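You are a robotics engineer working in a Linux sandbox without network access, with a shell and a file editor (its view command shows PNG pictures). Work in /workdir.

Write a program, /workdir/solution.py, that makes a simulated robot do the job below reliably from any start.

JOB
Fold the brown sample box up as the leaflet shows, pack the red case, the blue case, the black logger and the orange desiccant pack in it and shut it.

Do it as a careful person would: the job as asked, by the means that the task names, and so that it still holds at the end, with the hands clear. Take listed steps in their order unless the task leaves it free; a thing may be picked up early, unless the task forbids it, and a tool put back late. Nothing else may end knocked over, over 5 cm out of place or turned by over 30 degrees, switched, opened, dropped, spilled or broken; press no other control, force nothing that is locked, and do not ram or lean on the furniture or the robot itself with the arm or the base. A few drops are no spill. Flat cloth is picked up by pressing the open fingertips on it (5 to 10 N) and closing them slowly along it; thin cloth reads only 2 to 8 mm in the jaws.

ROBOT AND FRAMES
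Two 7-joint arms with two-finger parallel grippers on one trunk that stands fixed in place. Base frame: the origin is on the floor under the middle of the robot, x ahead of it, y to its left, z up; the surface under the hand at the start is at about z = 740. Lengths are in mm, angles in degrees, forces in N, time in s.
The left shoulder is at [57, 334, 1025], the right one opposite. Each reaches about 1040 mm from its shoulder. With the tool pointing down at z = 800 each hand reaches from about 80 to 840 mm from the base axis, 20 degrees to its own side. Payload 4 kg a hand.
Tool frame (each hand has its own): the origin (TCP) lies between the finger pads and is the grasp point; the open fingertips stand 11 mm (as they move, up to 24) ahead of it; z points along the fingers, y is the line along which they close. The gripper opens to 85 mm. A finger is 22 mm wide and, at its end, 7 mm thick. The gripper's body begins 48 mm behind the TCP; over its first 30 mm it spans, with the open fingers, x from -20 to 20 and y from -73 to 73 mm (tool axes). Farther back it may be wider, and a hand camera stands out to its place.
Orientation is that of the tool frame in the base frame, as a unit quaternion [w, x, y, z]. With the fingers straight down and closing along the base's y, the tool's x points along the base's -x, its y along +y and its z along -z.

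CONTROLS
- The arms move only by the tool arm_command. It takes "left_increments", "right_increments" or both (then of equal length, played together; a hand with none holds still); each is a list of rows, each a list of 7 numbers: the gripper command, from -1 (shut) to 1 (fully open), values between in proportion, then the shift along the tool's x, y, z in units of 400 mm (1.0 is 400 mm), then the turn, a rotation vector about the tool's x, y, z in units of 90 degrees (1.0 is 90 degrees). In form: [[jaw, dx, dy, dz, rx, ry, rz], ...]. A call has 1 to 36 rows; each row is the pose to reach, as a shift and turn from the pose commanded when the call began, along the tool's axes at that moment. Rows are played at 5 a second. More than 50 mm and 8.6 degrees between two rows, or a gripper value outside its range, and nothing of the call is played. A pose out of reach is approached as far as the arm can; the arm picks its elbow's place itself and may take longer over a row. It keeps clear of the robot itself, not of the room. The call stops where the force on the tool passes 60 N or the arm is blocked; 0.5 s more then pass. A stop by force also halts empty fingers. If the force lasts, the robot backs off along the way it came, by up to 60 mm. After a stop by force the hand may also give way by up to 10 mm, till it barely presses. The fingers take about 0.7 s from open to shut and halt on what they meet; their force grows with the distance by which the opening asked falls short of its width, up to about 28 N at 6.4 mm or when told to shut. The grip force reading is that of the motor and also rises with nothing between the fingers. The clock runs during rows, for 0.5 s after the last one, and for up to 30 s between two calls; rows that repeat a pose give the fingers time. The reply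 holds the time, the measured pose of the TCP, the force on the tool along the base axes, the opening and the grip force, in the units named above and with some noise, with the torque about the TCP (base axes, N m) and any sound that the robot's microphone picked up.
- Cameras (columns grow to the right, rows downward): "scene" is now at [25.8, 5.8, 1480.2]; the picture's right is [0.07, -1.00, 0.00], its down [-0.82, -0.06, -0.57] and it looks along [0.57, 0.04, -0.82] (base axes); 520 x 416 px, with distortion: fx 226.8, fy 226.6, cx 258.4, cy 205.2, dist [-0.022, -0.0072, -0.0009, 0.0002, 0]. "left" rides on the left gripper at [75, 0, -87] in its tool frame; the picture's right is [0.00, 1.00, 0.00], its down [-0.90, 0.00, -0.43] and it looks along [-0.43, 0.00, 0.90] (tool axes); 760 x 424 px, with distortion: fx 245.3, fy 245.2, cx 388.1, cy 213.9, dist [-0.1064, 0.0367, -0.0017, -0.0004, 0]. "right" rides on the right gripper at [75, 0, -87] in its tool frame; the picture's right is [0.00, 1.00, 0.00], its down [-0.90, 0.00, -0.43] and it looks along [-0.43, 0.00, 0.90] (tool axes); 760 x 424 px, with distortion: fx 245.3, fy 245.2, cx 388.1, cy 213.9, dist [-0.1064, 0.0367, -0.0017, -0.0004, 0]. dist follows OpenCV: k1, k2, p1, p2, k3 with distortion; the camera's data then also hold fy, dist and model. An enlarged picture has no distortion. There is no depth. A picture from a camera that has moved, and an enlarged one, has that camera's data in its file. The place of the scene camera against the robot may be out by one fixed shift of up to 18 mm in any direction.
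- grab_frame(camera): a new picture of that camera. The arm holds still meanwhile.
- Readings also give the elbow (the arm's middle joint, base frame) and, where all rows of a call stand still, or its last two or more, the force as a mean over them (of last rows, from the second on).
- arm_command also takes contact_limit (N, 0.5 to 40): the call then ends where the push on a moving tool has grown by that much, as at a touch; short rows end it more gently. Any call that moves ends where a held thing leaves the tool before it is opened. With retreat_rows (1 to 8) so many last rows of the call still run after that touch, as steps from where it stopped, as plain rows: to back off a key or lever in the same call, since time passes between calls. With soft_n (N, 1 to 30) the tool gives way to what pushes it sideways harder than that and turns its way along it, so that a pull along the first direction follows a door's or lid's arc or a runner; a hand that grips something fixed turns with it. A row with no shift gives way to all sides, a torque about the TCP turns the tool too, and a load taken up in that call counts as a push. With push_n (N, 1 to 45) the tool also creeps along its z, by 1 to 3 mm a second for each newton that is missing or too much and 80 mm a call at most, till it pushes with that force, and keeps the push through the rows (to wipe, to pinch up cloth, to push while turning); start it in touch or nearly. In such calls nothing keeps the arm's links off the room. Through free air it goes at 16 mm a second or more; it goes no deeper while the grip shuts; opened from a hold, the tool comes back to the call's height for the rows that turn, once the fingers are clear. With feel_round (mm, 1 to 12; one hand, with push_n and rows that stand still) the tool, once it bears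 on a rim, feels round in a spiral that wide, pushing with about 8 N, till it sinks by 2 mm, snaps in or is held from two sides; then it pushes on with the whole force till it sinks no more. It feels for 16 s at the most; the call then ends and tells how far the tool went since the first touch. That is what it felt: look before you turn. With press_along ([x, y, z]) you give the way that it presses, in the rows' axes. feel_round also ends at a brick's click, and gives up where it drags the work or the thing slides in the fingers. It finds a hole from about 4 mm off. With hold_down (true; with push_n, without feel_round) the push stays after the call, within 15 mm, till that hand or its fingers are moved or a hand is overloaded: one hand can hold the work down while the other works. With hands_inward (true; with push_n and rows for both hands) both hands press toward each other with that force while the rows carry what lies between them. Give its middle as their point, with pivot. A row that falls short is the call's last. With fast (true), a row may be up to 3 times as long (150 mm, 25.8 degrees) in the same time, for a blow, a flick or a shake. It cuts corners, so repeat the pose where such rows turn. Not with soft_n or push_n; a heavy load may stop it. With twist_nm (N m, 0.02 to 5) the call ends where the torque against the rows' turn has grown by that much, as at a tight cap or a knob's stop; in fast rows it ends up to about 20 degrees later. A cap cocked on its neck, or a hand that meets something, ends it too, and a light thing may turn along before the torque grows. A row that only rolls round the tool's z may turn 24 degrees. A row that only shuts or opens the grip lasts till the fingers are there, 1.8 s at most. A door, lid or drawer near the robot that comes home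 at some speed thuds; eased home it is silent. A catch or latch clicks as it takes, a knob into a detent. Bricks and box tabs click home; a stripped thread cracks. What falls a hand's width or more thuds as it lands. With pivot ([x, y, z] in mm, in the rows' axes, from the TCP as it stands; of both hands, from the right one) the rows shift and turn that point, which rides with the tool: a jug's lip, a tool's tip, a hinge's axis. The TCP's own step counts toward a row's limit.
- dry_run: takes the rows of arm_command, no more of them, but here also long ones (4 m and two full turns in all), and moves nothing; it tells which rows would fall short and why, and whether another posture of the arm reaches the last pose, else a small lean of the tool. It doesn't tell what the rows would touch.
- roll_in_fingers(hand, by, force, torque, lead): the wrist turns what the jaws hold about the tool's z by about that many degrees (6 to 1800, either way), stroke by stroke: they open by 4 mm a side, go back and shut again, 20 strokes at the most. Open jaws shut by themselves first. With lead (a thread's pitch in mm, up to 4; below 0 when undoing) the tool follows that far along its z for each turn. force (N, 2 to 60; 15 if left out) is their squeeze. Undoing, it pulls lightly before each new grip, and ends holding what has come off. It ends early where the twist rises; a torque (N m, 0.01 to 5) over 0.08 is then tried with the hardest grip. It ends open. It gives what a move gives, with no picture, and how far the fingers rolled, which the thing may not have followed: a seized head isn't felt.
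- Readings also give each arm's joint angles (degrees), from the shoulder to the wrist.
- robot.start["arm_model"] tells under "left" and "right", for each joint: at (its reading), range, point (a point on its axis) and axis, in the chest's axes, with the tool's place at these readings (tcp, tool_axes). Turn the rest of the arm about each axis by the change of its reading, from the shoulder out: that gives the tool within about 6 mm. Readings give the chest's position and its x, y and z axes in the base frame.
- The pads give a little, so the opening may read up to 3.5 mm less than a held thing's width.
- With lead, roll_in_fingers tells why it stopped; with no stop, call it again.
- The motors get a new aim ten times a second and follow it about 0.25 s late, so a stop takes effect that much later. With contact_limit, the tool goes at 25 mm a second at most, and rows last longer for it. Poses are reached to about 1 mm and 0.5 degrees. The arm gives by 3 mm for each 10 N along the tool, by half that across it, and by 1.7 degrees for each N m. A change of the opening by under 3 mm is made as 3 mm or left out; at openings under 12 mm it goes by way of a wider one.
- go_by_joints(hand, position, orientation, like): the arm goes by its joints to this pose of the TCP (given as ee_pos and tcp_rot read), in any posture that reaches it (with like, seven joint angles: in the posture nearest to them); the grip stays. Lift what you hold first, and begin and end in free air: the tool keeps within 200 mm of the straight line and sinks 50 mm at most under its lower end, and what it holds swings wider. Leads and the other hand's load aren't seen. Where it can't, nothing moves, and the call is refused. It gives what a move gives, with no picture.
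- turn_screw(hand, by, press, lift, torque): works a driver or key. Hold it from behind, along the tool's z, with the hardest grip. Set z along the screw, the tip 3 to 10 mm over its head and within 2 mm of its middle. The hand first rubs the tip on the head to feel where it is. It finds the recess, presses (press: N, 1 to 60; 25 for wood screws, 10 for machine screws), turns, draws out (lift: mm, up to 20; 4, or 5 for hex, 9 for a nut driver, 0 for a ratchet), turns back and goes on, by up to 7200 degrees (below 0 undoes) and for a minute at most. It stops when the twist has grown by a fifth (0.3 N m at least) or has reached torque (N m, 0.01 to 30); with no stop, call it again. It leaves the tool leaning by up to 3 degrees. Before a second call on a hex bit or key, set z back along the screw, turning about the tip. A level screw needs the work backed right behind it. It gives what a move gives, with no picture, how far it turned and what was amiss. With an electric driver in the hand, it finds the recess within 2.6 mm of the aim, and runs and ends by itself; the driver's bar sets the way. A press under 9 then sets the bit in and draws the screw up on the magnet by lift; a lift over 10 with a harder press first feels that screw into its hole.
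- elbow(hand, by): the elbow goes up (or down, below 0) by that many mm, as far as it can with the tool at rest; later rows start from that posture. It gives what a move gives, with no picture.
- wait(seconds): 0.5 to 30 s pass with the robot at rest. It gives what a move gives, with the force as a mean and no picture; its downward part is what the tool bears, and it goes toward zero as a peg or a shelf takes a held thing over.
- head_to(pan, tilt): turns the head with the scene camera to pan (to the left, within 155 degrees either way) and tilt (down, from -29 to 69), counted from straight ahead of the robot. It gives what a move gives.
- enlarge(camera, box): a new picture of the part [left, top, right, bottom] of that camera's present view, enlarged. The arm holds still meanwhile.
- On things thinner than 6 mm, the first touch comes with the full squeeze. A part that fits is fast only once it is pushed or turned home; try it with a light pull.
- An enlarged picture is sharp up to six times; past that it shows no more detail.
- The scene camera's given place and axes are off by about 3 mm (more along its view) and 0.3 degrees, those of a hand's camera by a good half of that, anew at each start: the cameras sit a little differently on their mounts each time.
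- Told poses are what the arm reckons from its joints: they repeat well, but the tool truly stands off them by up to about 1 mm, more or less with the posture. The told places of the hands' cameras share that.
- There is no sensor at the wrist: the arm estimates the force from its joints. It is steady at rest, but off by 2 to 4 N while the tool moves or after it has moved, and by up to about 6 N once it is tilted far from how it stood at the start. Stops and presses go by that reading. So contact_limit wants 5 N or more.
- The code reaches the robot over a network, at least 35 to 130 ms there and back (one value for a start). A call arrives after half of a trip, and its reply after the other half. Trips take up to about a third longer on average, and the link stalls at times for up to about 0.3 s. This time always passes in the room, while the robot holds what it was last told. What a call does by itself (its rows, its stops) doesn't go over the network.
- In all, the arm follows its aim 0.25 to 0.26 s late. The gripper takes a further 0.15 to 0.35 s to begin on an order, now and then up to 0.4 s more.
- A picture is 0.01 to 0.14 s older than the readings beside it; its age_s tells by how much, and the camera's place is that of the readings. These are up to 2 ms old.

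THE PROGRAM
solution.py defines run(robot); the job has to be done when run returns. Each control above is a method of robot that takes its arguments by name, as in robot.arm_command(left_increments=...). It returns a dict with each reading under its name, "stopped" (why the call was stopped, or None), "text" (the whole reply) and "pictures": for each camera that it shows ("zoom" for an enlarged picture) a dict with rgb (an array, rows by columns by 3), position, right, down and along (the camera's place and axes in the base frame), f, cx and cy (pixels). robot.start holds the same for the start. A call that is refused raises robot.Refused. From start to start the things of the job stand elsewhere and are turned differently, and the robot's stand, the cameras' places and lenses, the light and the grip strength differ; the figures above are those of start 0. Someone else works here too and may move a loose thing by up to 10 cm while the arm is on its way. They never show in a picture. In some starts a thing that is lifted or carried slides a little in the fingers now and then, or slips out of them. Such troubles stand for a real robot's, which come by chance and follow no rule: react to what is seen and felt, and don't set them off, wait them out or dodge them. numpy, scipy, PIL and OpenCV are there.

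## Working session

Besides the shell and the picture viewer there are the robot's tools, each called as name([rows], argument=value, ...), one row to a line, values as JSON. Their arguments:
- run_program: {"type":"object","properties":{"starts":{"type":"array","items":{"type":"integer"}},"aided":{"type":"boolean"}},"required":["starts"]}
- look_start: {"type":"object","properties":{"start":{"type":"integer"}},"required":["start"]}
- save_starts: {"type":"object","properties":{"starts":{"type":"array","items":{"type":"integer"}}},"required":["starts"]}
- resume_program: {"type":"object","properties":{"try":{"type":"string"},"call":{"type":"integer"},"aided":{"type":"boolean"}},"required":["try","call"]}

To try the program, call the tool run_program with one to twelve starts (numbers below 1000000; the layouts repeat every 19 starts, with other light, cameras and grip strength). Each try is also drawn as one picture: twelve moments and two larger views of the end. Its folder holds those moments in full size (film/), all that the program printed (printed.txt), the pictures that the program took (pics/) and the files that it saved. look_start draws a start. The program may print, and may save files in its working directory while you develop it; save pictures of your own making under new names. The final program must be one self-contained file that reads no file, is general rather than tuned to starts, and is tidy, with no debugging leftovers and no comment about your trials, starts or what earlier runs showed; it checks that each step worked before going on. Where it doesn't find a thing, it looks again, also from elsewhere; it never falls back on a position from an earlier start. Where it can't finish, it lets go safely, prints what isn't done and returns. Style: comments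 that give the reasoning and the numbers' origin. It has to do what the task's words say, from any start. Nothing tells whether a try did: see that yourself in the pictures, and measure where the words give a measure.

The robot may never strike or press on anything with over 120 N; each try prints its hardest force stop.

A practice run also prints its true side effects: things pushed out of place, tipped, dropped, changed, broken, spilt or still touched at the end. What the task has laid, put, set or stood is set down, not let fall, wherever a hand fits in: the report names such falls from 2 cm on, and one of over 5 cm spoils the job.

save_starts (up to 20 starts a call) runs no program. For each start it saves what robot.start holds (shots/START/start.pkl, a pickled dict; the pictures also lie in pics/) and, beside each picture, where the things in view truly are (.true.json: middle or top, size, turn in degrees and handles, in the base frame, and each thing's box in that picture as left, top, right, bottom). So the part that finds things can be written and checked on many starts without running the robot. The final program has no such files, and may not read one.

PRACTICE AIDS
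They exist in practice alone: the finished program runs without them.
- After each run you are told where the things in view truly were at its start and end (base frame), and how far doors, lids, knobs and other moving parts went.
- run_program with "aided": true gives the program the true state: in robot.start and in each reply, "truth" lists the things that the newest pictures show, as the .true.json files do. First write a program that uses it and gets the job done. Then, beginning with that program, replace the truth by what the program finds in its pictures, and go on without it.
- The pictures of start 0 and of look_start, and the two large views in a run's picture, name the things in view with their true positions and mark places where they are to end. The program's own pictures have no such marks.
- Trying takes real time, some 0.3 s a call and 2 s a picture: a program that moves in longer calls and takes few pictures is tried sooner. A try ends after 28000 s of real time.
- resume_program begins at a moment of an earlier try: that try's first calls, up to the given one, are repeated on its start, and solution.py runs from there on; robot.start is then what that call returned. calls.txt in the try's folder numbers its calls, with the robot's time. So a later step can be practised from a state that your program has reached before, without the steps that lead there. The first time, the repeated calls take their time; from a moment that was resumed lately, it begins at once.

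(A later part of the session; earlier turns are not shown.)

```bash
cd /workdir && cat src/f_fold.py
```

```text
class Crease:
    """One hand working at one crease of the box.

    Places are given as x (outward from the crease), z (up) and t (along it).  `slant` leans
    the wrist along the crease, to keep it in reach or clear of the other hand.
    """

    def __init__(self, bench, hand, point, out, spin, length, slant=0):
        self.bench, self.arms, self.hand = bench, bench.arms, hand
        self.point, self.out = np.r_[point, 0.], np.r_[out, 0.]
        self.along = np.abs(self.out[[1, 0, 2]])
        self.spin, self.length, self.slant = spin, length, slant

    def move(self, path, step=6, **options):
        self.arms.move(self.hand, path, step, **options)

    def finger(self, x, z, tilt=10, t=0, slant=None, jaws=0):
        """The pose that puts the edge of the fingertip which faces the crease at (x, z, t)."""
        slant = self.slant if slant is None else slant
        axes = lean(*(self.out * tilt + self.along * slant)[:2], self.spin)
        at = (0, -(7 + jaws / 2) * np.sign(axes[:, 1] @ self.out), tip_ahead(jaws) if jaws else TIP)
        return self.bench.tip(self.point + self.out * x + self.along * t + (0, 0, z), axes, at)

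    def pinch(self, angle, radius, tilt, gap, out=0):
        """The pose for jaws on a raised lip, `gap` mm from its crease, when the panels between
        that crease (`radius` mm out) and this one stand at `angle`."""
        x = radius * cos(angle) + gap * sin(tilt) + out
        z = CARD / 2 + radius * sin(angle) + gap * cos(tilt)
        return self.bench.tip(self.point + self.out * x + (0, 0, z), lean(*self.out[:2] * tilt, self.spin))

    def crack(self, top=55, via=None):
        """Gets a flat panel off the table; tells whether the pad kept hold of it.

        No finger fits under 3 mm of card, so the outer finger's pad, leaning back 14 degrees,
        presses 14 N on the cut edge and rides up on an arc, taking the edge along by friction.
        """
        bench, hand, length = self.bench, self.hand, self.length
        axes = (turn(self.along * (1, -1, 0), -self.slant) @ lean(*self.out[:2] * 14, self.spin))
        at = (0, 11 * np.sign(axes[:, 1] @ self.out), tip_ahead(22))

        def pad(x, z):
            return bench.tip(self.point + self.out * x + (0, 0, z + ground), axes, at)

        def pad_now():
            p = bench.tip_now(hand, at) - self.point
            return p @ self.out, p[2] - ground

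        # Only 1.3 mm of the pad overlap the edge, so the table's height is felt, not trusted.
        ground = 1.7 + 7 * abs(sin(self.slant))
        bench.go(hand, pad(length + 8, 10), 22, via=via)
        idle, sag = bench.force(hand) @ self.out, pad_now()[1] - 10
        self.move(pad(length + 7, -3.5 - sag), 4)
        ground += max(pad_now()[1], -1) - sag
        squeeze = 3
        for i in range(6):
            self.move(pad(length - squeeze, -1.8 + .5 * min(i, 2)), 2)
            felt = bench.force(hand) @ self.out - idle
            if felt > 13 or i == 5:
                break
            give = pad_now()[0] - length + squeeze
            squeeze += np.clip((14.5 - felt) * max(give, 1) / max(felt, 3), 1.5, 6)
        edge = pad_now()[0]
        if felt > 8:
            # The aim stays as far inside the edge's arc as the arm gave way under the push.
            radius = 2 * length - squeeze - edge - .5
            self.move([pad(edge - length + radius * cos(a), radius * sin(a) - 1.2)
                       for a in np.linspace(0, top, 11)[1:]], 2)
            felt = bench.force(hand) @ self.out - idle
            self.arms.wait(5)
        x, z = pad_now()
        self.move([pad(x + 6, z + 6), pad(length + 14, max(z, 25) + 12)])
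        return felt > 5

    def lift(self, start=20):
        """The shut fingertips go under the raised edge and stand the panel up."""
        length = self.length
        self.move([self.finger(length + 14, length)] * 3, 10, jaws=0)
        self.move([self.finger(length + 8, length * sin(start) - 7)]
                  + [self.finger(length * cos(a) - 4, length * sin(a) - 7) for a in np.linspace(start, 90, 12)])

    def overfold(self, peak, t=0, slant=None, deeper=0):
        """Card springs back to about 0.6 of the angle at which it was held for 8 s."""
        slant = self.slant if slant is None else slant
        radius = self.length - 6

        def pose(angle, down=0):
            share = min(1, (angle - 85) / 15)
            return self.finger(radius * cos(angle) + .15 * down, CARD / 2 + radius * sin(angle) - down,
                               t=t * share, slant=self.slant + (slant - self.slant) * share)

        self.move([pose(a) for a in np.linspace(min(95, peak), peak, 10)])
        if deeper:
            self.move(pose(peak, deeper), 3)
        self.arms.wait(8)
        self.move([pose(a) for a in np.linspace(peak, min(100, peak), 5)]
                  + [self.finger(25, radius + 3, t=t, slant=slant),
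                     self.finger(30, self.length + 20, t=t, slant=slant)], 8)


# What the work at the tray, and that at the lid, asks of the box's place: the most awkward
# hand poses (hand, fingertip, lean) and the spots that card, fingers or grippers sweep.
TRAY_WORK = ([('left', (0, 10, 0), (0, 20)), ('left', (155, 108, 90), (15, 15)),
              ('left', (0, 70, 110), (0, 0)), ('right', (-132, -105, 13), (0, -40))],
             [(184, 30), (184, -30), (172, 130), (172, -130), (127, -261), (70, -322), (-70, -322),
              (0, 222), (86, 186), (-86, 186)])
LID_WORK = ([('left', (0, -225, 90), (0, 20)), ('left', (37, -31, 80), (0, 0)),
             ('right', (-135, -215, 0), (-14, -42))],
            [(172, -185), (172, -245), (0, -360), (93, 90), (0, 90), (-93, 90)])


class Folder(Bench):
    """The leaflet's steps."""

    def until(self, what, done, action, tries=3):
        """Repeats an action until a measurement says that it has worked."""
        for _ in range(tries):
            if done():
                return
            try:
                action()
            except Failed as trouble:
                print(f'{what}: {trouble}')
                self.recover()
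        if not done():
            raise Failed(f'{what} did not work')

    def recover(self):
        self.let_go()
        self.box.lid_down = False
        for hand in HANDS:
            self.park(hand, height=230)
        self.look()

    def measure(self, name, expected):
        self.look(**{name: expected})

    def fold_side(self, end):
        name, hand = f'{END[end]} side', 'left' if end < 0 else 'right'
        sign = SIDE[hand]
        # Near the robot the wrist also leans left, away from the right shoulder.
        crease = Crease(self, hand, (91.5 * end, -5 * sign), (end, 0), 270 * sign, 48.5, 15 * (end < 0))

        def fold():
            self.hold(OTHER[hand], -10 * sign)
            self.brace((end, 0))
            if self.box[name] < 15:
                raised_up = crease.crack(via=150 * sign)
                self.measure(name, 24 * raised_up)
            if self.box[name] >= 15:
                crease.lift()
                crease.overfold(146, 50 * sign, 15 * sign if end < 0 else 10 * sign, deeper=10)
                # At 146 degrees the ears meet the blank and are bent back a little.
                self.look(**{name: 87, f'{END[end]} front ear': -15, f'{END[end]} back ear': -15})

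        self.until(f'folding the {name}', lambda: self.box[name] > 76, fold, 4)

    def fold_ear(self, end, way):
        """A fingertip sweeps the ear about its upright crease, to 148 degrees so that it rests at 86."""
        name = f'{END[end]} {"front" if way > 0 else "back"} ear'
        hand = 'left' if way > 0 else 'right'
        tilt = 15 if end > 0 else 30 if way > 0 else 40     # near the robot, lean clear of the shoulder

        def pose(angle, gap=0, z=13 if tilt > 30 else 9):
            out = np.array([-end * sin(angle), way * cos(angle), 0])
            face = np.array([end * cos(angle), way * sin(angle), 0])
            off = CARD / 2 + np.abs(face[:2]) @ (7, 10) + gap
            axes = lean(15 * (face[0] if end > 0 else max(face[0], 0)), way * tilt, 270 * way)
            return self.tip((93 * end, 78.3 * way, z) + out * (44 if way > 0 else 40) + face * off, axes)

        def fold():
            self.hold(*(('right', -35, 36) if way > 0 else ('left', 10)))
            self.go(hand, pose(-25, 12), 0, via=150 * way)
            self.arms.move(hand, [pose(a) for a in np.linspace(-25, 148, 13)], 6)
            self.arms.wait(8)
            self.arms.move(hand, [pose(a) for a in np.linspace(148, 70, 5)] + [pose(70, 5, 75)], 8)
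            self.measure(name, 86)

        self.until(f'folding the {name}', lambda: self.box[name] > 72, fold)

    def raise_front(self):
        """The left hand takes the inner wall and with it stands the front wall up."""
        self.hold('right', -35, 36)
        self.brace((0, 1))
        lip = Crease(self, 'left', (0, 133), (0, 1), 0, 50.3)
        wall = Crease(self, 'left', (0, 81.5), (0, 1), 0, 48)
        if self.box['inner wall'] + self.box['wall top'] < 15:
            raised_up = lip.crack(62)
            self.measure('inner wall', 24 * raised_up)
        if self.box['inner wall'] + self.box['wall top'] < 15:
            return
        # Sliding in from outside, the lower finger lifts the lip to lie between the pads.
        wall.move([wall.pinch(0, 55, 30, 60, 30), wall.pinch(0, 55, 30, 22, 30)], 10, jaws=40)
        wall.move(wall.pinch(0, 55, 30, 22))
        self.arms.grip('left', 0)
        if not 1.5 < self.arms.opening('left') < 7:
            raise Failed('the jaws missed the inner wall')
        wall.move([wall.pinch(a, 55, 30 - a / 3, 22) for a in np.linspace(0, 90, 16)[1:]])
        self.arms.wait(6)
        wall.move([wall.pinch(a, 55, 25, 22) for a in (75, 60)])
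        self.arms.grip('left', 30)
        wall.move([wall.pinch(60, 55, 25, 72), wall.pinch(60, 55, 10, 72, 50)], 10)
        self.look(front_wall=50, wall_top=10, inner_wall=20)

    def lock_front(self):
        """Rolls the inner wall over the ears and presses its tabs into their slots."""
        self.hold('right', -35, 36)
        wall = Crease(self, 'left', (0, 81.5), (0, 1), 0, 48)
        # With the jaws 46 mm open the inner finger rolls the lip over the wall's top, 53 mm up,
        # and the outer finger comes down outside the wall and keeps it upright.
        self.go('left', wall.finger(75, 62, jaws=46), 46)
        wall.move([wall.finger(88 * cos(a), 88 * sin(a), jaws=46) for a in np.linspace(50, 90, 6)])
        wall.move([wall.finger(38 * cos(a), 53 + 38 * sin(a), max(0, (180 - a) / 9), jaws=46)
                   for a in np.linspace(95, 200, 22)], 5)
        # Then the jaws close on both walls, the outer pad staying on the outside at v = 83.5.
        for jaws, z in ((38, 38), (33, 31), (28, 25), (22, 20), (15, 17), (11, 15)):
            wall.move(self.tip((0, 83.5 - jaws / 2, z), lean(0, 0, 0), (0, 0, tip_ahead(jaws))), 3, jaws=jaws)
        # The left hand now holds the box, and the right one presses on the wall's top.
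        self.holder, self.arms.heard = None, ''
        axes, back = lean(22, -28, -270), lean(0, -36, -270)
        self.arms.move('right', [self.tip((0, -35, 30), back), self.tip((0, -35, 80), back),
                                 self.tip((65, 0, 80), axes), self.tip((65, 78, 75), axes)])
        self.look(['right'], front_wall=90, wall_top=90, inner_wall=85)
        for z in (55, 45, 35):          # the tabs click at 20 to 25 N; z = 35 gives 35 to 40 N
            self.arms.move('right', self.tip((65, 78, z), axes), 3)
        self.arms.move('right', self.tip((65, 78, 75), axes), 5)
        wall.move([self.tip((0, 78, 15), lean(0, 0, 0))] * 3, 3, jaws=30)
        self.arms.rise('left', 130)
        self.park('right')
        self.park('left')
        self.clicked = 'click' in self.arms.heard
        self.look(front_wall=90, wall_top=92, inner_wall=88)

    def front_locked(self):
        box = self.box
        return box['front wall'] > 80 and box['front wall'] + box['wall top'] + box['inner wall'] > 250

    def raise_back(self):
        """The right hand takes the flap and with it creases the back wall; then the lid is laid flat."""
        lip = Crease(self, 'right', (0, -282.5), (0, -1), -180, 39.5)
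        wall = Crease(self, 'right', (0, -81.5), (0, -1), -180, 48.5)
        self.hold('left', -225, height=130)
        self.brace((0, -1))
        if self.box['flap'] < 15:
            raised_up = lip.crack(via=-380)
            self.measure('flap', 24 * raised_up)
        if self.box['flap'] < 15:
            return
        wall.move([wall.pinch(0, 201, 30, 60, 30), wall.pinch(0, 201, 30, 21, 28)], 10, jaws=32)
        wall.move(wall.pinch(0, 201, 30, 21))
        wall.move([wall.pinch(0, 201, 30, 19)] * 2, jaws=0)
        if not 1.5 < self.arms.opening('right') < 7:
            raise Failed('the jaws missed the flap')
        self.box['flap'] = 60
        self.hold('left', 10, 22)
        arc = [wall.pinch(a, 201, 30 - a / 3, 19) for a in np.linspace(0, 90, 16)]
        wall.move(arc[1:], 15)
        self.arms.wait(6)
        # Held flat again, a crease would lose its set.  So the tray is let go and tips up
        # by 32 degrees while the lid is laid down for its own creases.
        self.holder = None
        axes = lean(0, 22, 270)
        self.arms.move('left', [self.tip((0, 10, 90), axes), self.tip((0, 120, 220), axes)], 20)
        wall.move(arc[-2::-1], 15)
        self.box.lid_down, self.box['back wall'] = True, 32
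        self.hold('left', -210, height=220)
        self.arms.grip('right', 26)
        wall.move(wall.pinch(0, 201, 30, 60, 10), 10)
        self.look(back_wall=32, flap=32)

    def hold_lid(self):
        if not self.box.lid_down:
            raise Failed('the lid is no longer pinned down')

    def fold_flap(self):
        """The flap is folded to only 55 degrees: its spring against the inner wall keeps the lid shut."""
        self.hold_lid()
        crease = Crease(self, 'right', (0, -282.5), (0, -1), -180, 39.5)
        crease.lift(30)
        crease.overfold(96)
        self.measure('flap', 55)

    def fold_wing(self, end):
        name = f'{END[end]} wing'
        # The near wing lies by the right shoulder, so the wrist has to lean far out.
        crease = Crease(self, 'right', (87.5 * end, -215), (end, 0), -270, 39, -42 * (end < 0))

        def fold():
            self.hold_lid()
            self.brace((end, 0))
            if self.box[name] < 12:
                raised_up = crease.crack(via=-350)
                self.measure(name, 22 * raised_up)
            if self.box[name] >= 12:
                crease.lift()
                crease.overfold(157 if end > 0 else 150, -25, -20 if end > 0 else None)
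                self.measure(name, 94)

        # Under 88 degrees a wing would land on the side wall instead of inside it.
        self.until(f'folding the {name}', lambda: self.box[name] > 86, fold, 4)

    def release_lid(self):
        """The left hand lets the lid rise slowly, so that the tray settles and does not jump."""
        self.park('right', 380)
        axes = lean(0, 20, 270)
        self.arms.move('left', [self.tip((0, -81.5 - 128 * cos(a), 10 + 128 * sin(a)), axes)
                                for a in range(0, 61, 15)] + [self.tip((0, -100, 200), axes)], 10)
        self.holder, self.box.lid_down = None, False
        self.park('left', height=220)
        self.look(back_wall=31)

    def shut(self):
        """Raises the back wall, swings the lid over and tucks the flap in behind the front wall."""
        move, up = self.arms.move, (0, 0, 1)
        left, right = lean(0, 25, 270), lean(0, -35, -270)

        def under_lid(angle, radius):
            point = (-15, -81.5 - radius * cos(angle), CARD / 2 + radius * sin(angle))
            return self.touch(point, (0, -sin(angle), -cos(angle)), right)

        def on_lid(angle):
            normal = np.array([0, -cos(angle), sin(angle)])
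            point = (-15, -81.5 + 80 * sin(angle), 50 + 80 * cos(angle)) + normal * CARD / 2
            return self.touch(point, normal, right)

        def on_flap(lid, flap, gap=0):
            """The fingertip's edge on the flap's outside, 21 mm from its crease."""
            both = lid + flap
            point = np.array([15, -81.5 + 152.5 * sin(lid) + 21 * sin(both), 50 + 152.5 * cos(lid) + 21 * cos(both)])
            point += (CARD / 2 + gap) * np.array([0, -cos(both), sin(both)])
            return self.tip(point, lean(0, 15, 270), (-10, 0, TIP))

        def behind(gap):
            return self.touch((-15, -83 - gap, 40), (0, -1, 0), right)

        # The left hand steadies the box on the front wall's top, outside the flap's way.
        self.go('left', self.touch((45, 86, 62), up, left), 0)
        self.look(['left'])
        move('left', [self.touch((45, 86, z), up, left) for z in (62, 40)], 4)
        self.go('right', self.tip((-15, -330, 14), right), 0, 220)
        move('right', [self.tip((-15, -275, 12), right), *(under_lid(a, 185) for a in np.linspace(10, 85, 10)),
                       under_lid(85, 130), under_lid(93, 130)], 15)
        self.arms.wait(8)
        move('right', [on_lid(a) for a in np.linspace(5, 50, 10)], 8)
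        move('left', [self.tip((45, 100, 70), left), self.tip((45, 125, 150), left)], 20)
        move('right', [on_lid(55), on_lid(60)], 8)
        self.look(back_wall=90, lid=57)
        # The left finger takes the lid over by its flap; the right one becomes a stop behind the box.
        move('left', [on_flap(50, 60, 25), on_flap(60, 60, 5), on_flap(62, 62)], 10)
        move('right', [on_lid(45), self.tip((-15, -115, 100), right), behind(20)], 15)
        self.look(back_wall=90, lid=61, flap=62)
        move('right', behind(0), 8)
        # Bent to 106 degrees, the flap's edge clears the inner wall on its way down.
        move('left', [on_flap(*a) for a in ((63, 75), (64, 90), (65, 106), (72, 106), (77, 105), (80, 103))], 4)
        move('left', on_flap(80, 103, 20), 5)
        axes = lean(0, 15, 270)
        move('left', [self.tip(p, axes) for p in ((15, 100, 110), (15, 55, 110), (15, 55, 80))], 15)
        move('left', self.tip((15, 55, 53), axes), 4)       # level with the walls' tops
        self.arms.wait(8)
        move('left', self.tip((15, 55, 110), axes), 8)
        move('right', behind(25), 8)
        for hand in HANDS:
            self.park(hand)
        self.look(back_wall=88, lid=92, flap=85)
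```

```bash
cd /workdir && cat src/b_vision.py src/c_goods.py src/g_pack.py src/dev.py mk.py lg.sh
```

```text
# ---------------------------------------------------------------- pictures
class Camera:
    """What has been learnt about one camera: its mounting error and its colour cast."""

    def __init__(self, shift_sd, turn_sd):
        self.values = dict.fromkeys(range(6), 0.0)     # shift and turn, in its own axes
        self.sd = [shift_sd] * 3 + [turn_sd] * 3
        self.green = None

    def fix(self):
        v = np.array(list(self.values.values()))
        return frame(v[:3], cv2.Rodrigues(np.radians(v[3:]))[0])


class View:
    """One picture, free of distortion, with its pixels sorted into card, table and the rest."""

    def __init__(self, picture, camera):
        self.camera = camera
        self.focal = np.array([picture['f'], picture.get('fy') or picture['f']], float)
        self.centre = np.array([picture['cx'], picture['cy']], float)
        self.told = frame(picture['position'],
                          np.transpose([picture['right'], picture['down'], picture['along']]))
        rgb = np.asarray(picture['rgb'], np.float32)
        if picture.get('dist') is not None:
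            k = np.eye(3)
            k[0, 0], k[1, 1], k[:2, 2] = *self.focal, self.centre
            rgb = cv2.undistort(rgb, k, np.array(picture['dist'], float))
        self.rgb = cv2.GaussianBlur(rgb, (0, 0), .7)
        self.shape = rgb.shape[:2]
        # Log ratios of the channels hardly change with shade; the offset calms dark pixels.
        r, g, b = np.moveaxis(np.log(self.rgb + 6), 2, 0)
        red, yellow = r - g, g - b
        if camera.green is None:
            table = (yellow - red > .18) & (red < -.06) & (g > 4)
            camera.green = np.median(red[table]), np.median(yellow[table])
        # Relative to the table, grey lies at (0.17, -0.10) and the card at (0.36, 0.18).
        self.red, self.yellow = red - camera.green[0], yellow - camera.green[1]
        self.warmth = self.red + self.yellow
        self.card = (self.warmth > .28) & (self.red > .19) & (self.red < .8) & (self.yellow < .7)
        self.table = (self.yellow - self.red > -.12) & (self.red < .1) & (self.warmth < .2)
        self.score = self.card.astype(np.float32) - self.table

    def pose(self):
        return self.told @ self.camera.fix()

    def project(self, points):
        """Pixel positions and depths."""
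        p = carry(inv(self.pose()), points)
        return p[..., :2] / np.maximum(p[..., 2:], 1) * self.focal + self.centre, p[..., 2]

    def sample(self, image, pixels):
        pixels = np.float32(pixels)
        return cv2.remap(np.float32(image), pixels[..., 0], pixels[..., 1], cv2.INTER_LINEAR)

    def paint(self, clouds):
        """The silhouette of some convex solids."""
        mask = np.zeros(self.shape, np.uint8)
        for cloud in clouds:
            pixels, depth = self.project(cloud)
            pixels = pixels[depth > 15]
            if len(pixels) > 2:
                cv2.fillConvexPoly(mask, cv2.convexHull(np.int32(np.round(pixels * 8))), 1, shift=3)
        return mask


# The patch of table that is mapped from above: rows run along x, columns along y.
CELL = 4.0
GRID = np.stack(np.meshgrid(np.arange(120, 900, CELL), np.arange(-760, 440, CELL), [TABLE_Z + CARD],
                            indexing='ij'), -1)[:, :, 0]


def from_above(view, image):
    return view.sample(image, view.project(GRID)[0])


def match_outline(view, box, reach):
    """Where the box's outline truly runs: steps from card to table within `reach` mm of the model."""
    low, up, along, out = box.edges()
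    pixels, depth = view.project(low)
    way = view.project(low + along)[0] - pixels
    normal = way[:, ::-1] * [1, -1] / (norm(way, axis=1, keepdims=True) + 1e-9)
    normal *= np.sign(np.sum(normal * (view.project(low + out)[0] - pixels), 1))[:, None]
    # Of the card's two faces, the one that shows farther out makes the outline.
    upper = np.sum(normal * (view.project(low + up)[0] - pixels), 1) > 0
    pixels = view.project(low + up * upper[:, None])[0]
    beyond = view.sample(view.paint(box.solids().values()),
                         pixels[:, None] + normal[:, None] * np.array([2, 4, 7])[:, None])
    keep = np.flatnonzero((depth > 30) & (beyond.max(1) < .3) & (pixels > 0).all(1)
                          & (pixels < view.shape[::-1]).all(1))
    if not len(keep):
        return None
    mm = depth[keep] / view.focal[0]                      # size of a pixel at each point
    steps = np.arange(-34, 35)
    line = pixels[keep, None] + normal[keep, None] * steps[:, None]
    card, table, warmth = (view.sample(i, line) for i in (view.card, view.table, view.warmth))
    # Card 2 to 4 pixels inside and table 3 to 5 outside leaves room for blur and contact shadow.
    k = np.arange(5, len(steps) - 6)
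    inside, outside = (sum(a[:, k + i] for i in r) / 3 for a, r in
                       ((card, (-4, -3, -2)), (table, (3, 4, 5))))
    half = sum(warmth[:, k + i] for i in (-3, -2, 3, 4)) / 4
    a, b = warmth[:, k] - half, warmth[:, k + 1] - half
    offset = steps[k] + a / np.maximum(a - b, 1e-6)
    good = ((inside > .8) & (outside > .8) & (a >= 0) & (b < 0)
            & (np.abs(offset) < np.maximum(reach / mm, 2)[:, None]))
    best = np.argmin(np.where(good, np.abs(offset), 99), 1)
    rows = np.flatnonzero(good.any(1))
    index = keep[rows]
    found = pixels[index] + normal[index] * offset[rows, best[rows]][:, None]
    return view, index, upper[index, None], normal[index], found, mm[rows]


def least_squares(unknowns, residuals, scale):
    """One robust Gauss-Newton step.  An unknown is (dict, key, expected value, spread)."""
    r = residuals()
    jacobian = np.zeros((len(r), len(unknowns)))
    for i, (values, key, _, _) in enumerate(unknowns):
        values[key] += .05
        jacobian[:, i] = (residuals() - r) / .05
        values[key] -= .05
    # Neighbouring edge points err together, so each counts as if good to only 2 mm.
    weight = 1 / (1 + (r / scale) ** 2) / 2 ** 2
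    prior = np.array([1 / sd ** 2 for *_, sd in unknowns])
    pull = np.array([values[key] - expected for values, key, expected, _ in unknowns])
    cover = inv(jacobian.T * weight @ jacobian + np.diag(prior))
    for (values, key, _, _), step in zip(unknowns, cover @ (jacobian.T * weight @ r + prior * pull)):
        values[key] -= step
    return r, np.sqrt(np.diag(cover))


def fit_box(views, box, creases=(), cameras=(), reach=16):
    """Fits the model's outline to the pictures; tells whether that pins the box down."""
    unknowns = [(box.values, key, box[key], sd) for key, sd in (('x', 20), ('y', 20), ('yaw', 8))]
    unknowns += [(box.values, name, box[name], sd) for name, sd in dict(creases).items()]
    unknowns += [(c.values, i, 0, c.sd[i]) for c in cameras for i in range(6)]
    for reach in (reach, reach, 10, 6, 4, 3):
        matches = [m for m in (match_outline(v, box, reach) for v in views) if m]
        if sum(len(m[1]) for m in matches) < 15:
            return False

        def residuals():
            low, up = box.edges()[:2]
            return np.concatenate([
                np.sum((view.project(low[i] + up[i] * upper)[0] - found) * normal, 1) * mm
                for view, i, upper, normal, found, mm in matches])

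        for _ in range(2):
            r, spread = least_squares(unknowns, residuals, reach / 4)
    box.quality = len(r), np.median(np.abs(r)), spread
    return np.median(np.abs(r)) < 1 and max(spread[:2]) < 1.5 and spread[2] < .8


def misfit(view, box):
    """The share of the box's visible silhouette that shows table instead of card."""
    mask = view.paint(box.solids().values()) > 0
    return view.table[mask].sum() / max(1, (view.table | view.card)[mask].sum())


def search_box(view, box, turns):
    """Coarse search: slides the model's silhouette, seen from above, over the whole table."""
    seen = from_above(view, view.score)
    start, best = dict(box.values), (0, box['x'], box['y'], box['yaw'])
    for angle in turns:
        box['yaw'] = start['yaw'] + angle
        shape = from_above(view, view.paint(box.solids().values()))
        col, row, w, h = cv2.boundingRect(np.uint8(shape > .5))
        if w and h:
            _, score, _, at = cv2.minMaxLoc(
                cv2.matchTemplate(seen, shape[row:row + h, col:col + w], cv2.TM_CCORR))
            best = max(best, (score, start['x'] + (at[1] - row) * CELL,
                              start['y'] + (at[0] - col) * CELL, box['yaw']))
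    _, box['x'], box['y'], box['yaw'] = best
    return best[0] * CELL ** 2


def scan_crease(views, box, crease, angles):
    """For each angle, the area (mm2) of card less that of table which the crease's panels explain."""
    clouds, before = box.solids(), box[crease]
    moving = [name for name in clouds if hangs_on(name, crease)]
    spare = []
    for view in views:
        fixed = view.paint(c for name, c in clouds.items() if name not in moving)
        depth = norm(clouds[crease].mean(0) - view.pose()[:3, 3])
        spare.append(view.score * (1 - fixed) * (depth / view.focal[0]) ** 2)
    scores = []
    for box[crease] in angles:
        clouds = box.solids()
        scores.append(sum(float(np.sum(s[view.paint(clouds[name] for name in moving) > 0]))
                          for view, s in zip(views, spare)))
    box[crease] = before
    return np.array(scores)


# ---------------------------------------------------------------- the goods
# Length, width, height, and the place (u, v) that each gets in the box.  Two rows 16 mm
# apart leave room for a finger; 11 mm or more stay free for the lid's wings and flap.
GOODS = {
    'red case': (74, 42, 19, (34, -31)),
    'orange pack': (60, 40, 18, (-41, -31)),
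    'blue case': (74, 42, 19, (37, 27)),
    'black logger': (68, 34, 17, (-41, 27)),
}
BOARD_Z = TABLE_Z + 6


def has_colour(name, rim, label):
    """Tells the goods apart by the (red, yellow) log ratios of their rims and labels."""
    red, yellow = rim
    if name == 'red case':
        return (red > .45) & (yellow < .12)
    if name == 'orange pack':
        return (red > .35) & (yellow > .2)
    if name == 'blue case':
        return (red < .1) & (yellow < -.28)
    return (np.hypot(red - .17, yellow + .1) < .17) & (np.hypot(label[0] - .16, label[1]) < .11)


def find_label(view, name, middle, span, cell, yaws, floor):
    """The best (contrast, x, y, yaw) of a thing's label within `span` mm of `middle`.

    Every one of the goods has a pale label 7 mm in from its ends and 5.7 mm in from its
    sides.  The picture is laid flat at the height of that label, turned to each yaw, and
    the step in lightness is measured across all four borders.
    """
    length, width, height, _ = GOODS[name]
    half = length / 2 - 7, width / 2 - 5.7
    light = np.log(view.rgb.min(2) + 6)
    steps = np.arange(-round((span + length / 2) / cell), round((span + length / 2) / cell) + 1) * cell
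    plane = np.stack(np.meshgrid(steps, steps, [0], indexing='ij'), -1)[:, :, 0]
    near = np.hypot(plane[..., 0], plane[..., 1]) <= span
    best = (0, 0, 0, 0)
    for yaw in yaws:
        points = carry(flat_frame(*middle, yaw, floor + height), plane)
        pixels = view.project(points)[0]
        images = view.sample(np.dstack([light, view.red, view.yellow]), pixels)
        rims, labels = [], []
        for axis in (0, 1):
            size = [2 * round(1 / cell) + 1] * 2
            size[axis] = 2 * round(.8 * half[1 - axis] / cell) + 1
            band = cv2.blur(images, tuple(size))
            for sign in (-1, 1):
                rims.append(np.roll(band, sign * round((half[axis] + 2) / cell), axis))
                labels.append(np.roll(band, sign * round((half[axis] - 2) / cell), axis))
        contrast = np.array(labels)[..., 0] - np.array(rims)[..., 0]
        colours = (np.moveaxis(np.mean(bands, 0)[..., 1:], 2, 0) for bands in (rims, labels))
        score = np.prod(contrast.clip(0), 0) ** .25 * near * has_colour(name, *colours)
        at = np.unravel_index(np.argmax(score), score.shape)
        best = max(best, (score[at], *points[at][:2], yaw))
    return best


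def find_thing(view, name, middle, span, floor):
    """(x, y, yaw) of one of the goods, or None."""
    score, x, y, yaw = find_label(view, name, middle, span, 2, range(0, 180, 10), floor)
    if score > .2:
        score, x, y, yaw = find_label(view, name, (x, y), 5, .5, yaw + np.arange(-8, 9), floor)
    return (x, y, yaw) if score > .3 else None


class Packer(Folder):
    """Packing, with the left hand: the goods lie on its side."""

    # Middles of the patches of table in which a thing is looked for.
    PATCHES = [(x, y) for y in (160, -140, -440) for x in (430, 710)]

    def __init__(self, robot):
        super().__init__(robot)
        self.seen = {}              # name: (x, y, yaw) where each of the goods was last seen
        self.carried = None

    def floor_at(self, x, y):
        u, v, _ = carry(inv(self.box.frame()), (x, y, 0))
        if abs(u) < 92 and abs(v) < 82:
            return TABLE_Z + CARD
        return BOARD_Z if self.room_at(x, y) == 0 else TABLE_Z

    def locate(self, name):
        """Finds one of the goods with the scene camera, and failing that with the left hand's."""
        last = np.array(self.seen.get(name, self.PATCHES[0])[:2])
        patches = [last] + sorted(self.PATCHES, key=lambda p: norm(p - last))
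        for middle in patches:
            floor = self.floor_at(*middle)
            found = find_thing(self.zoom([(*middle, floor)], 215), name, middle, 205, floor)
            if found:
                self.seen[name] = found
                return
        for middle in patches[:5]:
            self.hover(*middle, 90, 240)
            found = find_thing(self.view('left'), name, middle, 205, self.floor_at(*middle))
            if found:
                self.seen[name] = found
                return
        raise Failed(f'the {name} is not to be seen')

    def hover(self, x, y, spin, height=150, jaws=None):
        """The left hand goes over a place, or as near to it as it reaches at that height."""
        away = np.array([x, y]) - SHOULDER['left'][:2]
        limit = np.sqrt(695 ** 2 - (height + 25) ** 2)
        x, y = SHOULDER['left'][:2] + away * np.clip(norm(away), 260, limit) / norm(away)
        self.go('left', frame((x, y, TABLE_Z + height), lean(0, 0, spin)), jaws)

    def sight(self, name):
        """Looks closely at a thing where it was last seen; tells whether it is still there."""
        x, y, yaw = self.seen[name]
        self.hover(x, y, wrap(yaw - 135, 180) + 135, jaws=GOODS[name][1] + 14)
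        found = find_thing(self.view('left'), name, (x, y), 20, self.floor_at(x, y))
        if found:
            self.seen[name] = found
        return bool(found)

    def take(self, name, axes, size):
        """Grips a thing across its side of this size, with the fingertips 3 mm over the board."""
        x, y, _ = self.seen[name]
        jaws = min(85, size + (10 if self.floor_at(x, y) == TABLE_Z + CARD else 14))
        z = max(self.floor_at(x, y) + 3, TABLE_Z + 7) + 11 * abs(axes[2, 0])
        pose = frame((x, y, z), axes) @ frame((0, 0, -tip_ahead(size)))
        above = frame((0, 0, 30)) @ pose
        self.go('left', above, jaws, 85)
        if self.arms.move('left', pose, 4, contact_limit=8):
            self.arms.move('left', above)
            raise Failed(f'the fingers landed on something by the {name}')
        self.arms.grip('left', 0)
        if abs(self.arms.opening('left') - size + 1) > 5:
            self.arms.grip('left', jaws)
            raise Failed(f'the jaws missed the {name}')
        self.carried = name, size

    def bear(self, path):
        """Carries what the left hand holds along a path, and notices if it slips out."""
        for pose in path:
            self.arms.move('left', swing('left', self.arms.aim['left'], pose), 25)
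            if self.arms.opening('left') < self.carried[1] - 8:
                name, self.carried = self.carried[0], None
                self.seen[name] = (*self.arms.pose('left')[:2, 3], 0)
                raise Failed(f'the {name} slipped out of the fingers')

    def lower(self, depth):
        """Goes down until the carried thing meets something; tells the fingertips' height then."""
        self.arms.move('left', frame((0, 0, -depth)) @ self.arms.aim['left'], 2, contact_limit=5)
        return carry(self.arms.pose('left'), (0, 0, tip_ahead(self.carried[1])))[2]

    def release(self):
        self.arms.grip('left', min(85, self.carried[1] + 8))
        self.carried = None
        self.arms.rise('left', 90)

    def bring_near(self, name):
        """A thing out of the upright hand's reach is first moved along the table with a leaning one."""
        x, y, yaw = self.seen[name]
        away = np.array([x, y]) - SHOULDER['left'][:2]
        excess = norm(away) - np.clip(norm(away), 290, 680)
        # The wrist can lean only about the jaws' line, so they take the sides that face across the arm.
        ways = [np.array([cos(a), sin(a)]) for a in (yaw, yaw + 90)]
        k = int(abs(ways[1] @ away) > abs(ways[0] @ away))
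        share = ways[k] @ away / norm(away)
        way = -ways[k] * excess / share
        tilt = np.clip(np.degrees(np.arcsin(min(1, norm(way) / WRIST))), 12, 35)
        axes = lean(*way / norm(way) * tilt, wrap(yaw + 90 * k - 135, 180) + 135)
        self.take(name, axes, GOODS[name][1 - k])
        lifted = frame((0, 0, 14)) @ self.arms.aim['left']
        self.bear([lifted, frame((*way, 0)) @ lifted])
        self.lower(26)
        self.release()
        self.seen[name] = (x + way[0], y + way[1], yaw)

    def is_packed(self, name):
        """Whether it was last seen inside the box, clear of where the wings and the flap come down."""
        length, width = GOODS[name][:2]
        corners = [(*corner, 0) for corner in rect(-length / 2, length / 2, -width / 2, width / 2)]
        u, v, _ = carry(inv(self.box.frame()) @ flat_frame(*self.seen[name]), corners).T
        return np.abs(u).max() < 80 and v.min() > -68 and v.max() < 62

    def pack(self, name):
        _, width, height, slot = GOODS[name]
        for _ in range(3):
            self.locate(name)
            if not self.sight(name):
                continue
            if 255 < norm(self.seen[name][:2] - SHOULDER['left'][:2]) < 700:
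                break
            self.bring_near(name)
            self.park('left', -10)
        else:
            raise Failed(f'the {name} cannot be reached')
        self.take(name, lean(0, 0, wrap(self.seen[name][2] - 135, 180) + 135), width)
        # Fingertips 68 mm up carry a thing just over the 52 mm walls.
        at = (0, 0, tip_ahead(width))
        self.bear([raised(self.arms.aim['left'], 68 + at[2])])
        self.look([])
        self.bear([self.tip((*slot, z), lean(0, 0, 180), at) for z in (68, 32)])
        # If it has slid in the fingers, it may come down on its neighbour: try farther from that.
        for shift in (4, 4, None):
            if self.lower(34) < TABLE_Z + CARD + height - 2:
                break
            if shift is None:
                raise Failed(f'the {name} does not go down into its place')
            slot = slot[0] + np.sign(slot[0]) * shift, slot[1]
            self.bear([raised(self.arms.aim['left'], 32 + at[2]), self.tip((*slot, 32), lean(0, 0, 180), at)])
        self.release()
        self.seen[name] = (*carry(self.box.frame(), (*slot, 0))[:2], self.box['yaw'])
        if not self.sight(name):
            self.locate(name)

    def recover(self):
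        if self.carried:
            self.lower(80)
            self.release()
        super().recover()

    def pack_all(self):
        for name in GOODS:
            self.locate(name)
        # Those in easy reach go first, which makes room to bring the others nearer.
        for name in sorted(GOODS, key=lambda n: abs(norm(self.seen[n][:2] - SHOULDER['left'][:2]) - 480)):
            self.until(f'packing the {name}', lambda: self.is_packed(name), lambda: self.pack(name), 5)


def steps(job):
    """The job in the leaflet's order, each step with its name."""
    box = job.box
    yield 'find the blank', job.survey
    yield 'slide the blank into reach', lambda: job.slide(*TRAY_WORK)
    for end in END:
        yield f'fold the {END[end]} side up', lambda: job.fold_side(end)
    for way in (-1, 1):
        for end in (1, -1):
            yield 'fold the ears in', lambda: job.fold_ear(end, way)
    yield 'raise the front wall', lambda: job.until(
        'raising the front wall', lambda: box['front wall'] > 30, job.raise_front)
    yield 'roll the inner wall in and lock it', lambda: job.until(
        'locking the front wall', job.front_locked, job.lock_front)
    yield 'slide the tray into reach', lambda: job.slide(*LID_WORK)
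    yield 'raise the back wall', lambda: job.until(
        'raising the back wall', lambda: box['back wall'] > 15, job.raise_back)
    yield 'fold the flap', lambda: job.until('folding the flap', lambda: box['flap'] > 43, job.fold_flap)
    for end in (1, -1):
        yield f'fold the {END[end]} wing', lambda: job.fold_wing(end)
    yield 'let the lid up', job.release_lid
    yield 'pack the goods', job.pack_all
    yield 'shut the lid', lambda: job.until('shutting the lid', lambda: box['lid'] > 84, job.shut, 1)


import sys,pickle,base64,zlib,time
np.set_printoptions(suppress=True,precision=1,linewidth=250)
LOG=open('log.txt','w');TR={};FRESH=set();NC=[RESUME_CALL];PICS=[];LOOKS=[];JOB=[None]
def log(*a): print(*a,file=LOG,flush=True)
NAMES={'lid flap':'flap','left lid wing':'far wing','right lid wing':'near wing','orange desiccant pack':'orange pack','':'box'}
def tname(n):
    n=n.replace('brown sample box','').strip()
    return NAMES.get(n,n.replace('left','far').replace('right','near'))
def ab(k): return ''.join(w[0] for w in k.split()) if ' ' in k else k
_call=Arms.call
def call(s,control,**k):
    NC[0]+=1
    r=_call(s,control,**k)
    if control in('grab_frame','enlarge'): PICS.append(NC[0])
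    if control!='arm_command' and control!='wait': pass
    LAST.clear()
    for t in r.get('truth') or []: TR[tname(t['name'])]=t;FRESH.add(tname(t['name']));LAST.add(tname(t['name']))
    if control in('arm_command','go_by_joints'):
        extra=[l for l in r['text'].split('\n') if not l.startswith(('left_','right_','clock','chest','head pan','left joints','right joints','stops so far'))]
        if extra: log('   !',NC[0],str(extra)[:260])
    return r
LAST=set();Arms.call=call
def where():
    f=sys._getframe(2);o=[]
    while f and len(o)<2:
        if f.f_code.co_name not in('move','<lambda>','grip','rise'): o.append(f'{f.f_code.co_name}:{f.f_lineno}')
        f=f.f_back
    return '<'.join(o)
_move=Arms.move
def move(s,hand,*a,**k):
    try: return _move(s,hand,*a,**k)
    finally:
        j=JOB[0];e=j.box.frame()[:3,:3].T@(s.pose(hand)[:3,3]-s.aim[hand][:3,3]);o=OTHER[hand]
        log(f"{NC[0]} {where()} {hand[0].upper()}{j.tip_now(hand)} e{e} F{j.force(hand)} w{s.opening(hand):.0f}"+(f" hF{j.force(o).round()}" if j.holder and j.holder[0]==o else '')+' | '+' '.join(f"{ab(k)}={TR[k]['now']:.0f}" for k in sorted(LAST) if abs(TR[k].get('now',0))>1.5))
Arms.move=move
def truepose():
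    b=TR['box'];yaw=wrap(b['yaw']+180);p=np.array(b['centre'][:2])
    if b['tilt']>2: p=p+np.array([-sin(yaw),cos(yaw)])*81.5*(1-cos(b['tilt']))
    return np.r_[p,yaw]
def report(j,tag):
    b=j.box;o=f"{NC[0]} {tag} at {np.array([b['x'],b['y'],wrap(b['yaw'])])}"
    if 'box' in FRESH: o+=f" ERR{np.array([b['x'],b['y'],wrap(b['yaw'])])-truepose()}"
    q=getattr(b,'quality',None)
    if q:o+=f" n{q[0]} r{q[1]:.2f}"
    for k in list(PANELS)[1:]:
        t=TR[k]['now'] if k in FRESH else None
        if abs(b[k])>2 or (t and abs(t)>2): o+=f" {ab(k)}={b[k]:.0f}"+('' if t is None else f"/{t:.0f}"+('*' if abs(t-b[k])>6 else ''))
    log(o)
_look=Bench.look
def look(s,*a,**k):
    FRESH.clear();n=len(PICS);before=dict(s.box.values);t0=time.process_time();w=where()
    try: _look(s,*a,**k)
    finally:
        report(s,f'LOOK {w} {time.process_time()-t0:.1f}s')
        LOOKS.append(dict(call=NC[0],where=w,args=a,expected=k,pics=list(range(n,len(PICS))),before=before,after=dict(s.box.values),lid_down=s.box.lid_down,truth={k:TR[k] for k in FRESH},cams={k:(dict(c.values),c.green) for k,c in s.cameras.items()}))
        pickle.dump(LOOKS,open('looks.pkl','wb'))
Bench.look=look
_find=find_thing
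def find_thing(view,name,*a):
    r=_find(view,name,*a);t=TR.get(name) if name in LAST else None
    log(f"{NC[0]} FIND {name} {np.array(r) if r else None}"+(f" true {t['centre']} {t['yaw']} tilt {t['tilt']}" if t else ''));return r
def state(j):
    d={k:v for k,v in j.__dict__.items() if k not in('arms','box','cameras','overview')}
    if j.room is not None: d['room']=np.uint8(j.room.clip(0,40).round())
    return dict(d=d,box=dict(j.box.values),lid_down=j.box.lid_down,cams={k:(dict(c.values),c.green) for k,c in j.cameras.items()},aim=dict(j.arms.aim),jaws=dict(j.arms.jaws),
      ov=j.overview and {k:getattr(j.overview,k) for k in('focal','centre','told','shape')},call=NC[0])
def run(robot):
    j=JOB[0]=Packer(robot);S={}
    if STATE:
        s=pickle.loads(zlib.decompress(base64.b64decode(STATE)));j.__dict__.update(s['d']);j.room=np.float32(j.room);j.box.values.update(s['box']);j.box.lid_down=s['lid_down']
        for k,(v,g) in s['cams'].items(): j.cameras[k].values.update(v);j.cameras[k].green=g
        j.arms.aim,j.arms.jaws=s['aim'],s['jaws'];j.overview=View.__new__(View);j.overview.__dict__.update(s['ov']);j.overview.camera=j.cameras['scene']
    try:
        for i,(name,step) in enumerate(steps(j)):
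            if i<FIRST: continue
            S[i]=state(j);pickle.dump(S,open('states.pkl','wb'))
            if i>=STOP: break
            log('=====',i,name,'call',NC[0],'t',j.arms.state.get('clock'));step();report(j,'DONE')
            if i==0: log('edge',j.table_edge,'places',j.best_place(*TRAY_WORK),j.best_place(*LID_WORK),{k:np.array(list(c.values.values())) for k,c in j.cameras.items()});cv2.imwrite('room.png',np.uint8(j.room.clip(0,60)*4))
        print('finished',NC[0])
    except Failed as e:
        log('FAILED',e);print('FAILED',i,name,e,NC[0])
# usage: mk.py [stop] [run-dir first]   builds the development solution.py
import sys,glob,pickle,zlib,base64
src=''.join(open(f).read() for f in sorted(glob.glob('src/[a-g]_*.py')))
a=sys.argv[1:];stop=int(a[0]) if a else 99;state='';first=0;call=0
if len(a)>1:
    d=glob.glob(f'runs/{a[1]}*')[0];first=int(a[2]);s=pickle.load(open(d+'/states.pkl','rb'))[first];call=s['call']
    state=base64.b64encode(zlib.compress(pickle.dumps(s))).decode();print('resume',d[5:],'call',call)
open('solution.py','w').write(src+f'STOP={stop};FIRST={first};RESUME_CALL={call};STATE={state!r}\n'+open('src/dev.py').read())
compile(open('solution.py').read(),'s','exec')
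#!/bin/bash
# lg.sh run-prefix [pattern]
r=$(ls -d runs/$1* | tail -1); grep -E "${2:-=====|LOOK|FAILED|!|FIND|edge|DONE}" $r/log.txt | sed -E 's/\[ +/[/g; s/ +/ /g' | cut -c1-${3:-230}
```

```bash
cd /workdir && grep -n "def crack" -A45 steps.py lib.py | head -120; ./lg.sh 036 'crack' | head -24
```

```text
steps.py:11:    def crack(s,L,N,x0=0,mid=36,top=55,via=None,lt=0):
steps.py-12-        g=s.g;w=22;l=14
steps.py-13-        R=rot(s.out*np.sign(s.out.sum())*[1,-1,0],-lt)@lean(*(s.out*l)[:2],s.spin);off=(0,np.sign(R[:,1]@s.out)*w/2,reach(w))
steps.py-14-        Q=lambda x,z:g.tip(s.o+s.out*(x+x0)+[0,0,z+7*abs(sind(lt))],R,off)
steps.py-15-        def now():
steps.py-16-            p=g.tipnow(s.h,off)-s.o;return p@s.out-x0,p[2]-7*abs(sind(lt))
steps.py-17-        go(g,s.h,Q(L+8,12),w,via=via)
steps.py-18-        f0=g.F(s.h)@s.out
steps.py-19-        s.mv(Q(L+7,-.5),mm=6);i=4
steps.py-20-        for k in range(6):
steps.py-21-            s.mv(Q(L-i,-.5+min(k,2)*.7),mm=2);f=g.F(s.h)@s.out-f0
steps.py-22-            if f>N-1:break
steps.py-23-            i+=min(12,(N-f)*.6)
steps.py-24-        e,z0=now();d=e-(L-i);s.S(f'push i={i:.0f} d={d:.1f} e={e:.1f} z={z0:.1f}')
steps.py-25-        rho=L-d-.5
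steps.py-26-        P=lambda a:Q(e-L+rho*cosd(a),rho*sind(a))
steps.py-27-        for a0,a1 in ((0,mid),(mid,top)):
steps.py-28-            s.mv([P(a) for a in np.linspace(a0,a1,6)[1:]],mm=2)
steps.py-29-            x,z=now();x-=e-L;s.S(f'psi{a1} r={np.hypot(x,z):.1f} a={np.degrees(np.arctan2(z,x)):.0f}')
steps.py-30-        g.call('wait',seconds=5)
steps.py-31-        s.mv([Q(e-L+x+6,z+6),Q(L+14,z+12)],mm=6);s.S('rest')
steps.py-32-        g.truebox()
steps.py-33-    def lift(s,L,a0=20,lt=0):
steps.py-34-        s.mv([s.Q(L+14,L,10,0,lt)]*3,jaw={s.h:-1},mm=10)
steps.py-35-        def P(a): return s.Q(L*cosd(a)-4,max(3,L*sind(a)-7),10,0,lt)
steps.py-36-        s.mv([s.Q(L+8,max(3,L*sind(a0)-7),10,0,lt)]+[P(a) for a in np.linspace(a0,90,12)],mm=6);s.S('top')
steps.py-37-    def over(s,L,peak,t=0,lt=0,deep=(),lt0=0):
steps.py-38-        r=L-6
steps.py-39-        P=lambda th,dz=0:s.Q(r*cosd(th)+dz*.15,1.5+r*sind(th)-dz,10,t*min(1,(th-85)/15),lt0+((lt if not lt0 else lt0)-lt0)*min(1,(th-85)/15))
steps.py-40-        s.mv([P(a) for a in np.linspace(95,peak,10)],mm=6);s.S('peak')
steps.py-41-        for dz in deep:
steps.py-42-            s.mv([P(peak,dz)],mm=3);s.S(f'dz{dz}')
steps.py-43-        s.g.call('wait',seconds=8)
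steps.py-44-        s.mv([P(a) for a in np.linspace(peak,100,5)]+[s.Q(25,r+3,10,t,lt0 or lt),s.Q(30,L+20,10,t,lt0 or lt)],mm=8);s.S('rest')
steps.py-45-SIDE={'left':1,'right':-1}
steps.py-46-def swap(g,h,v,l=20,F=27):
steps.py-47-    park(g,OTHER[h]);g.truebox()
steps.py-48-    hold(g,h,0,v,lean(0,SIDE[h]*l,SIDE[h]*270),F)
steps.py-49-def side(g,h,su):
steps.py-50-    sv=SIDE[h];n='right side' if su<0 else 'left side'
steps.py-51-    swap(g,OTHER[h],-sv*10)
steps.py-52-    brace(g,OTHER[h],(su*5,0))
steps.py-53-    f=Fold(g,h,(su*91.5,-sv*5),(su,0),sv*270,[n[0]+'s',n[0]+'fe',n[0]+'be'])
steps.py-54-    f.crack(48.5,14,via=sv*150);need(g,n,12);f.lift(48.5);f.over(48.5,146,sv*50,sv*10,(5,10));need(g,n,65)
steps.py-55-def sides(g):
steps.py-56-    side(g,'left',-1);side(g,'right',1)
56 go:695<crack:845 L[-137.8 -6.1 15.5] e[-0.7 -1. 1.8] F[-0.3 -0.4 0.9] w22 hF[9. 6. 28.] | 
57 crack:847<fold:940 L[-137. -5.6 3.2] e[-1. -0.5 2. ] F[-0.9 0.4 1.8] w22 hF[9. 6. 28.] | 
58 crack:850<fold:940 L[-125.6 -5.4 3.4] e[-0.6 -0.3 2.2] F[-1.5 0.2 0. ] w22 hF[8. 6. 27.] | 
59 crack:850<fold:940 L[-119.1 -5.4 3.1] e[-1. -0.3 1.2] F[-0.5 0.9 -0.9] w22 hF[8. 5. 28.] | 
60 crack:850<fold:940 L[-111.6 -5.1 3.9] e[-0.6 -0. 1.3] F[0.2 0.5 -1.3] w22 hF[8. 5. 28.] | 
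61 crack:850<fold:940 L[-105.2 -5.4 4.7] e[-1.1 -0.3 2.1] F[0.5 -0.2 -0.2] w22 hF[8. 5. 27.] | 
62 crack:850<fold:940 L[-97.3 -4.8 4.4] e[-0.2 0.3 1.8] F[0.3 -0.4 0.4] w22 hF[8. 5. 28.] | 
63 crack:864<fold:940 L[-143.5 -5.4 40.7] e[-0.5 -0.3 2. ] F[0.3 -0.3 -0.4] w22 hF[7. 5. 28.] | 
70 go:689<crack:845 L[-141.1 -3.5 88. ] e[-0.7 -0.2 2. ] F[0.1 -0.8 -0.8] w22 hF[0. -8. 32.] | 
71 go:695<crack:845 L[-137.9 -5.5 15.5] e[-0.8 -0.5 1.8] F[-0.6 -1. -0.7] w22 hF[0. -7. 31.] | 
72 crack:847<fold:940 L[-137.4 -5.5 3.1] e[-1.3 -0.4 1.9] F[-0.6 -1.1 0.9] w22 hF[1. -7. 31.] | 
73 crack:850<fold:940 L[-125.6 -5.7 3. ] e[-0.5 -0.6 1.8] F[-2.3 -0.2 1.3] w22 hF[1. -7. 32.] | 
74 crack:850<fold:940 L[-118.9 -5.2 3.1] e[-0.8 -0.1 1.2] F[-0.9 -1. -0.3] w22 hF[1. -7. 31.] | 
75 crack:850<fold:940 L[-111.8 -5.1 3.9] e[-0.7 -0. 1.3] F[-0.5 -0.9 -0.8] w22 hF[1. -7. 32.] | 
76 crack:850<fold:940 L[-105.3 -5.5 3.9] e[-1.3 -0.5 1.3] F[0.2 -0.6 -0.8] w22 hF[1. -7. 32.] | 
77 crack:850<fold:940 L[-97.8 -6.2 3.6] e[-0.7 -1.2 1. ] F[0.1 -0.1 0.3] w22 hF[1. -7. 32.] | 
78 crack:864<fold:940 L[-143.6 -5.8 40.2] e[-0.5 -0.8 1.5] F[0.7 -0.8 0.2] w22 hF[1. -6. 32.] | 
85 go:689<crack:845 L[-142. -4.7 87.8] e[-0.3 -0.3 1.8] F[0.2 0.2 -0.4] w22 hF[7. 4. 24.] | 
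86 go:695<crack:845 L[-137.9 -6.4 15.6] e[-0.8 -1.3 1.9] F[0.5 -0.3 0.4] w22 hF[7. 4. 24.] | 
87 crack:847<fold:940 L[-136.6 -5.3 3. ] e[-0.5 -0.2 1.8] F[-0.9 -1.8 1.3] w22 hF[6. 4. 24.] | 
88 crack:850<fold:940 L[-125.7 -5.2 2.9] e[-0.7 -0.2 1.7] F[-2.2 -1.1 2. ] w22 hF[6. 4. 25.] | 
89 crack:850<fold:940 L[-119.1 -5.3 3.1] e[-0.8 -0.3 1.2] F[-0.2 0.1 0.5] w22 hF[6. 4. 24.] | 
90 crack:850<fold:940 L[-111.8 -5.6 3.8] e[-0.5 -0.5 1.2] F[-0.4 0.1 0.2] w22 hF[6. 4. 24.] | 
91 crack:850<fold:940 L[-105.1 -5.4 4.6] e[-0.8 -0.3 2. ] F[-0.7 -1.6 -0.1] w22 hF[6. 4. 25.] | 
```

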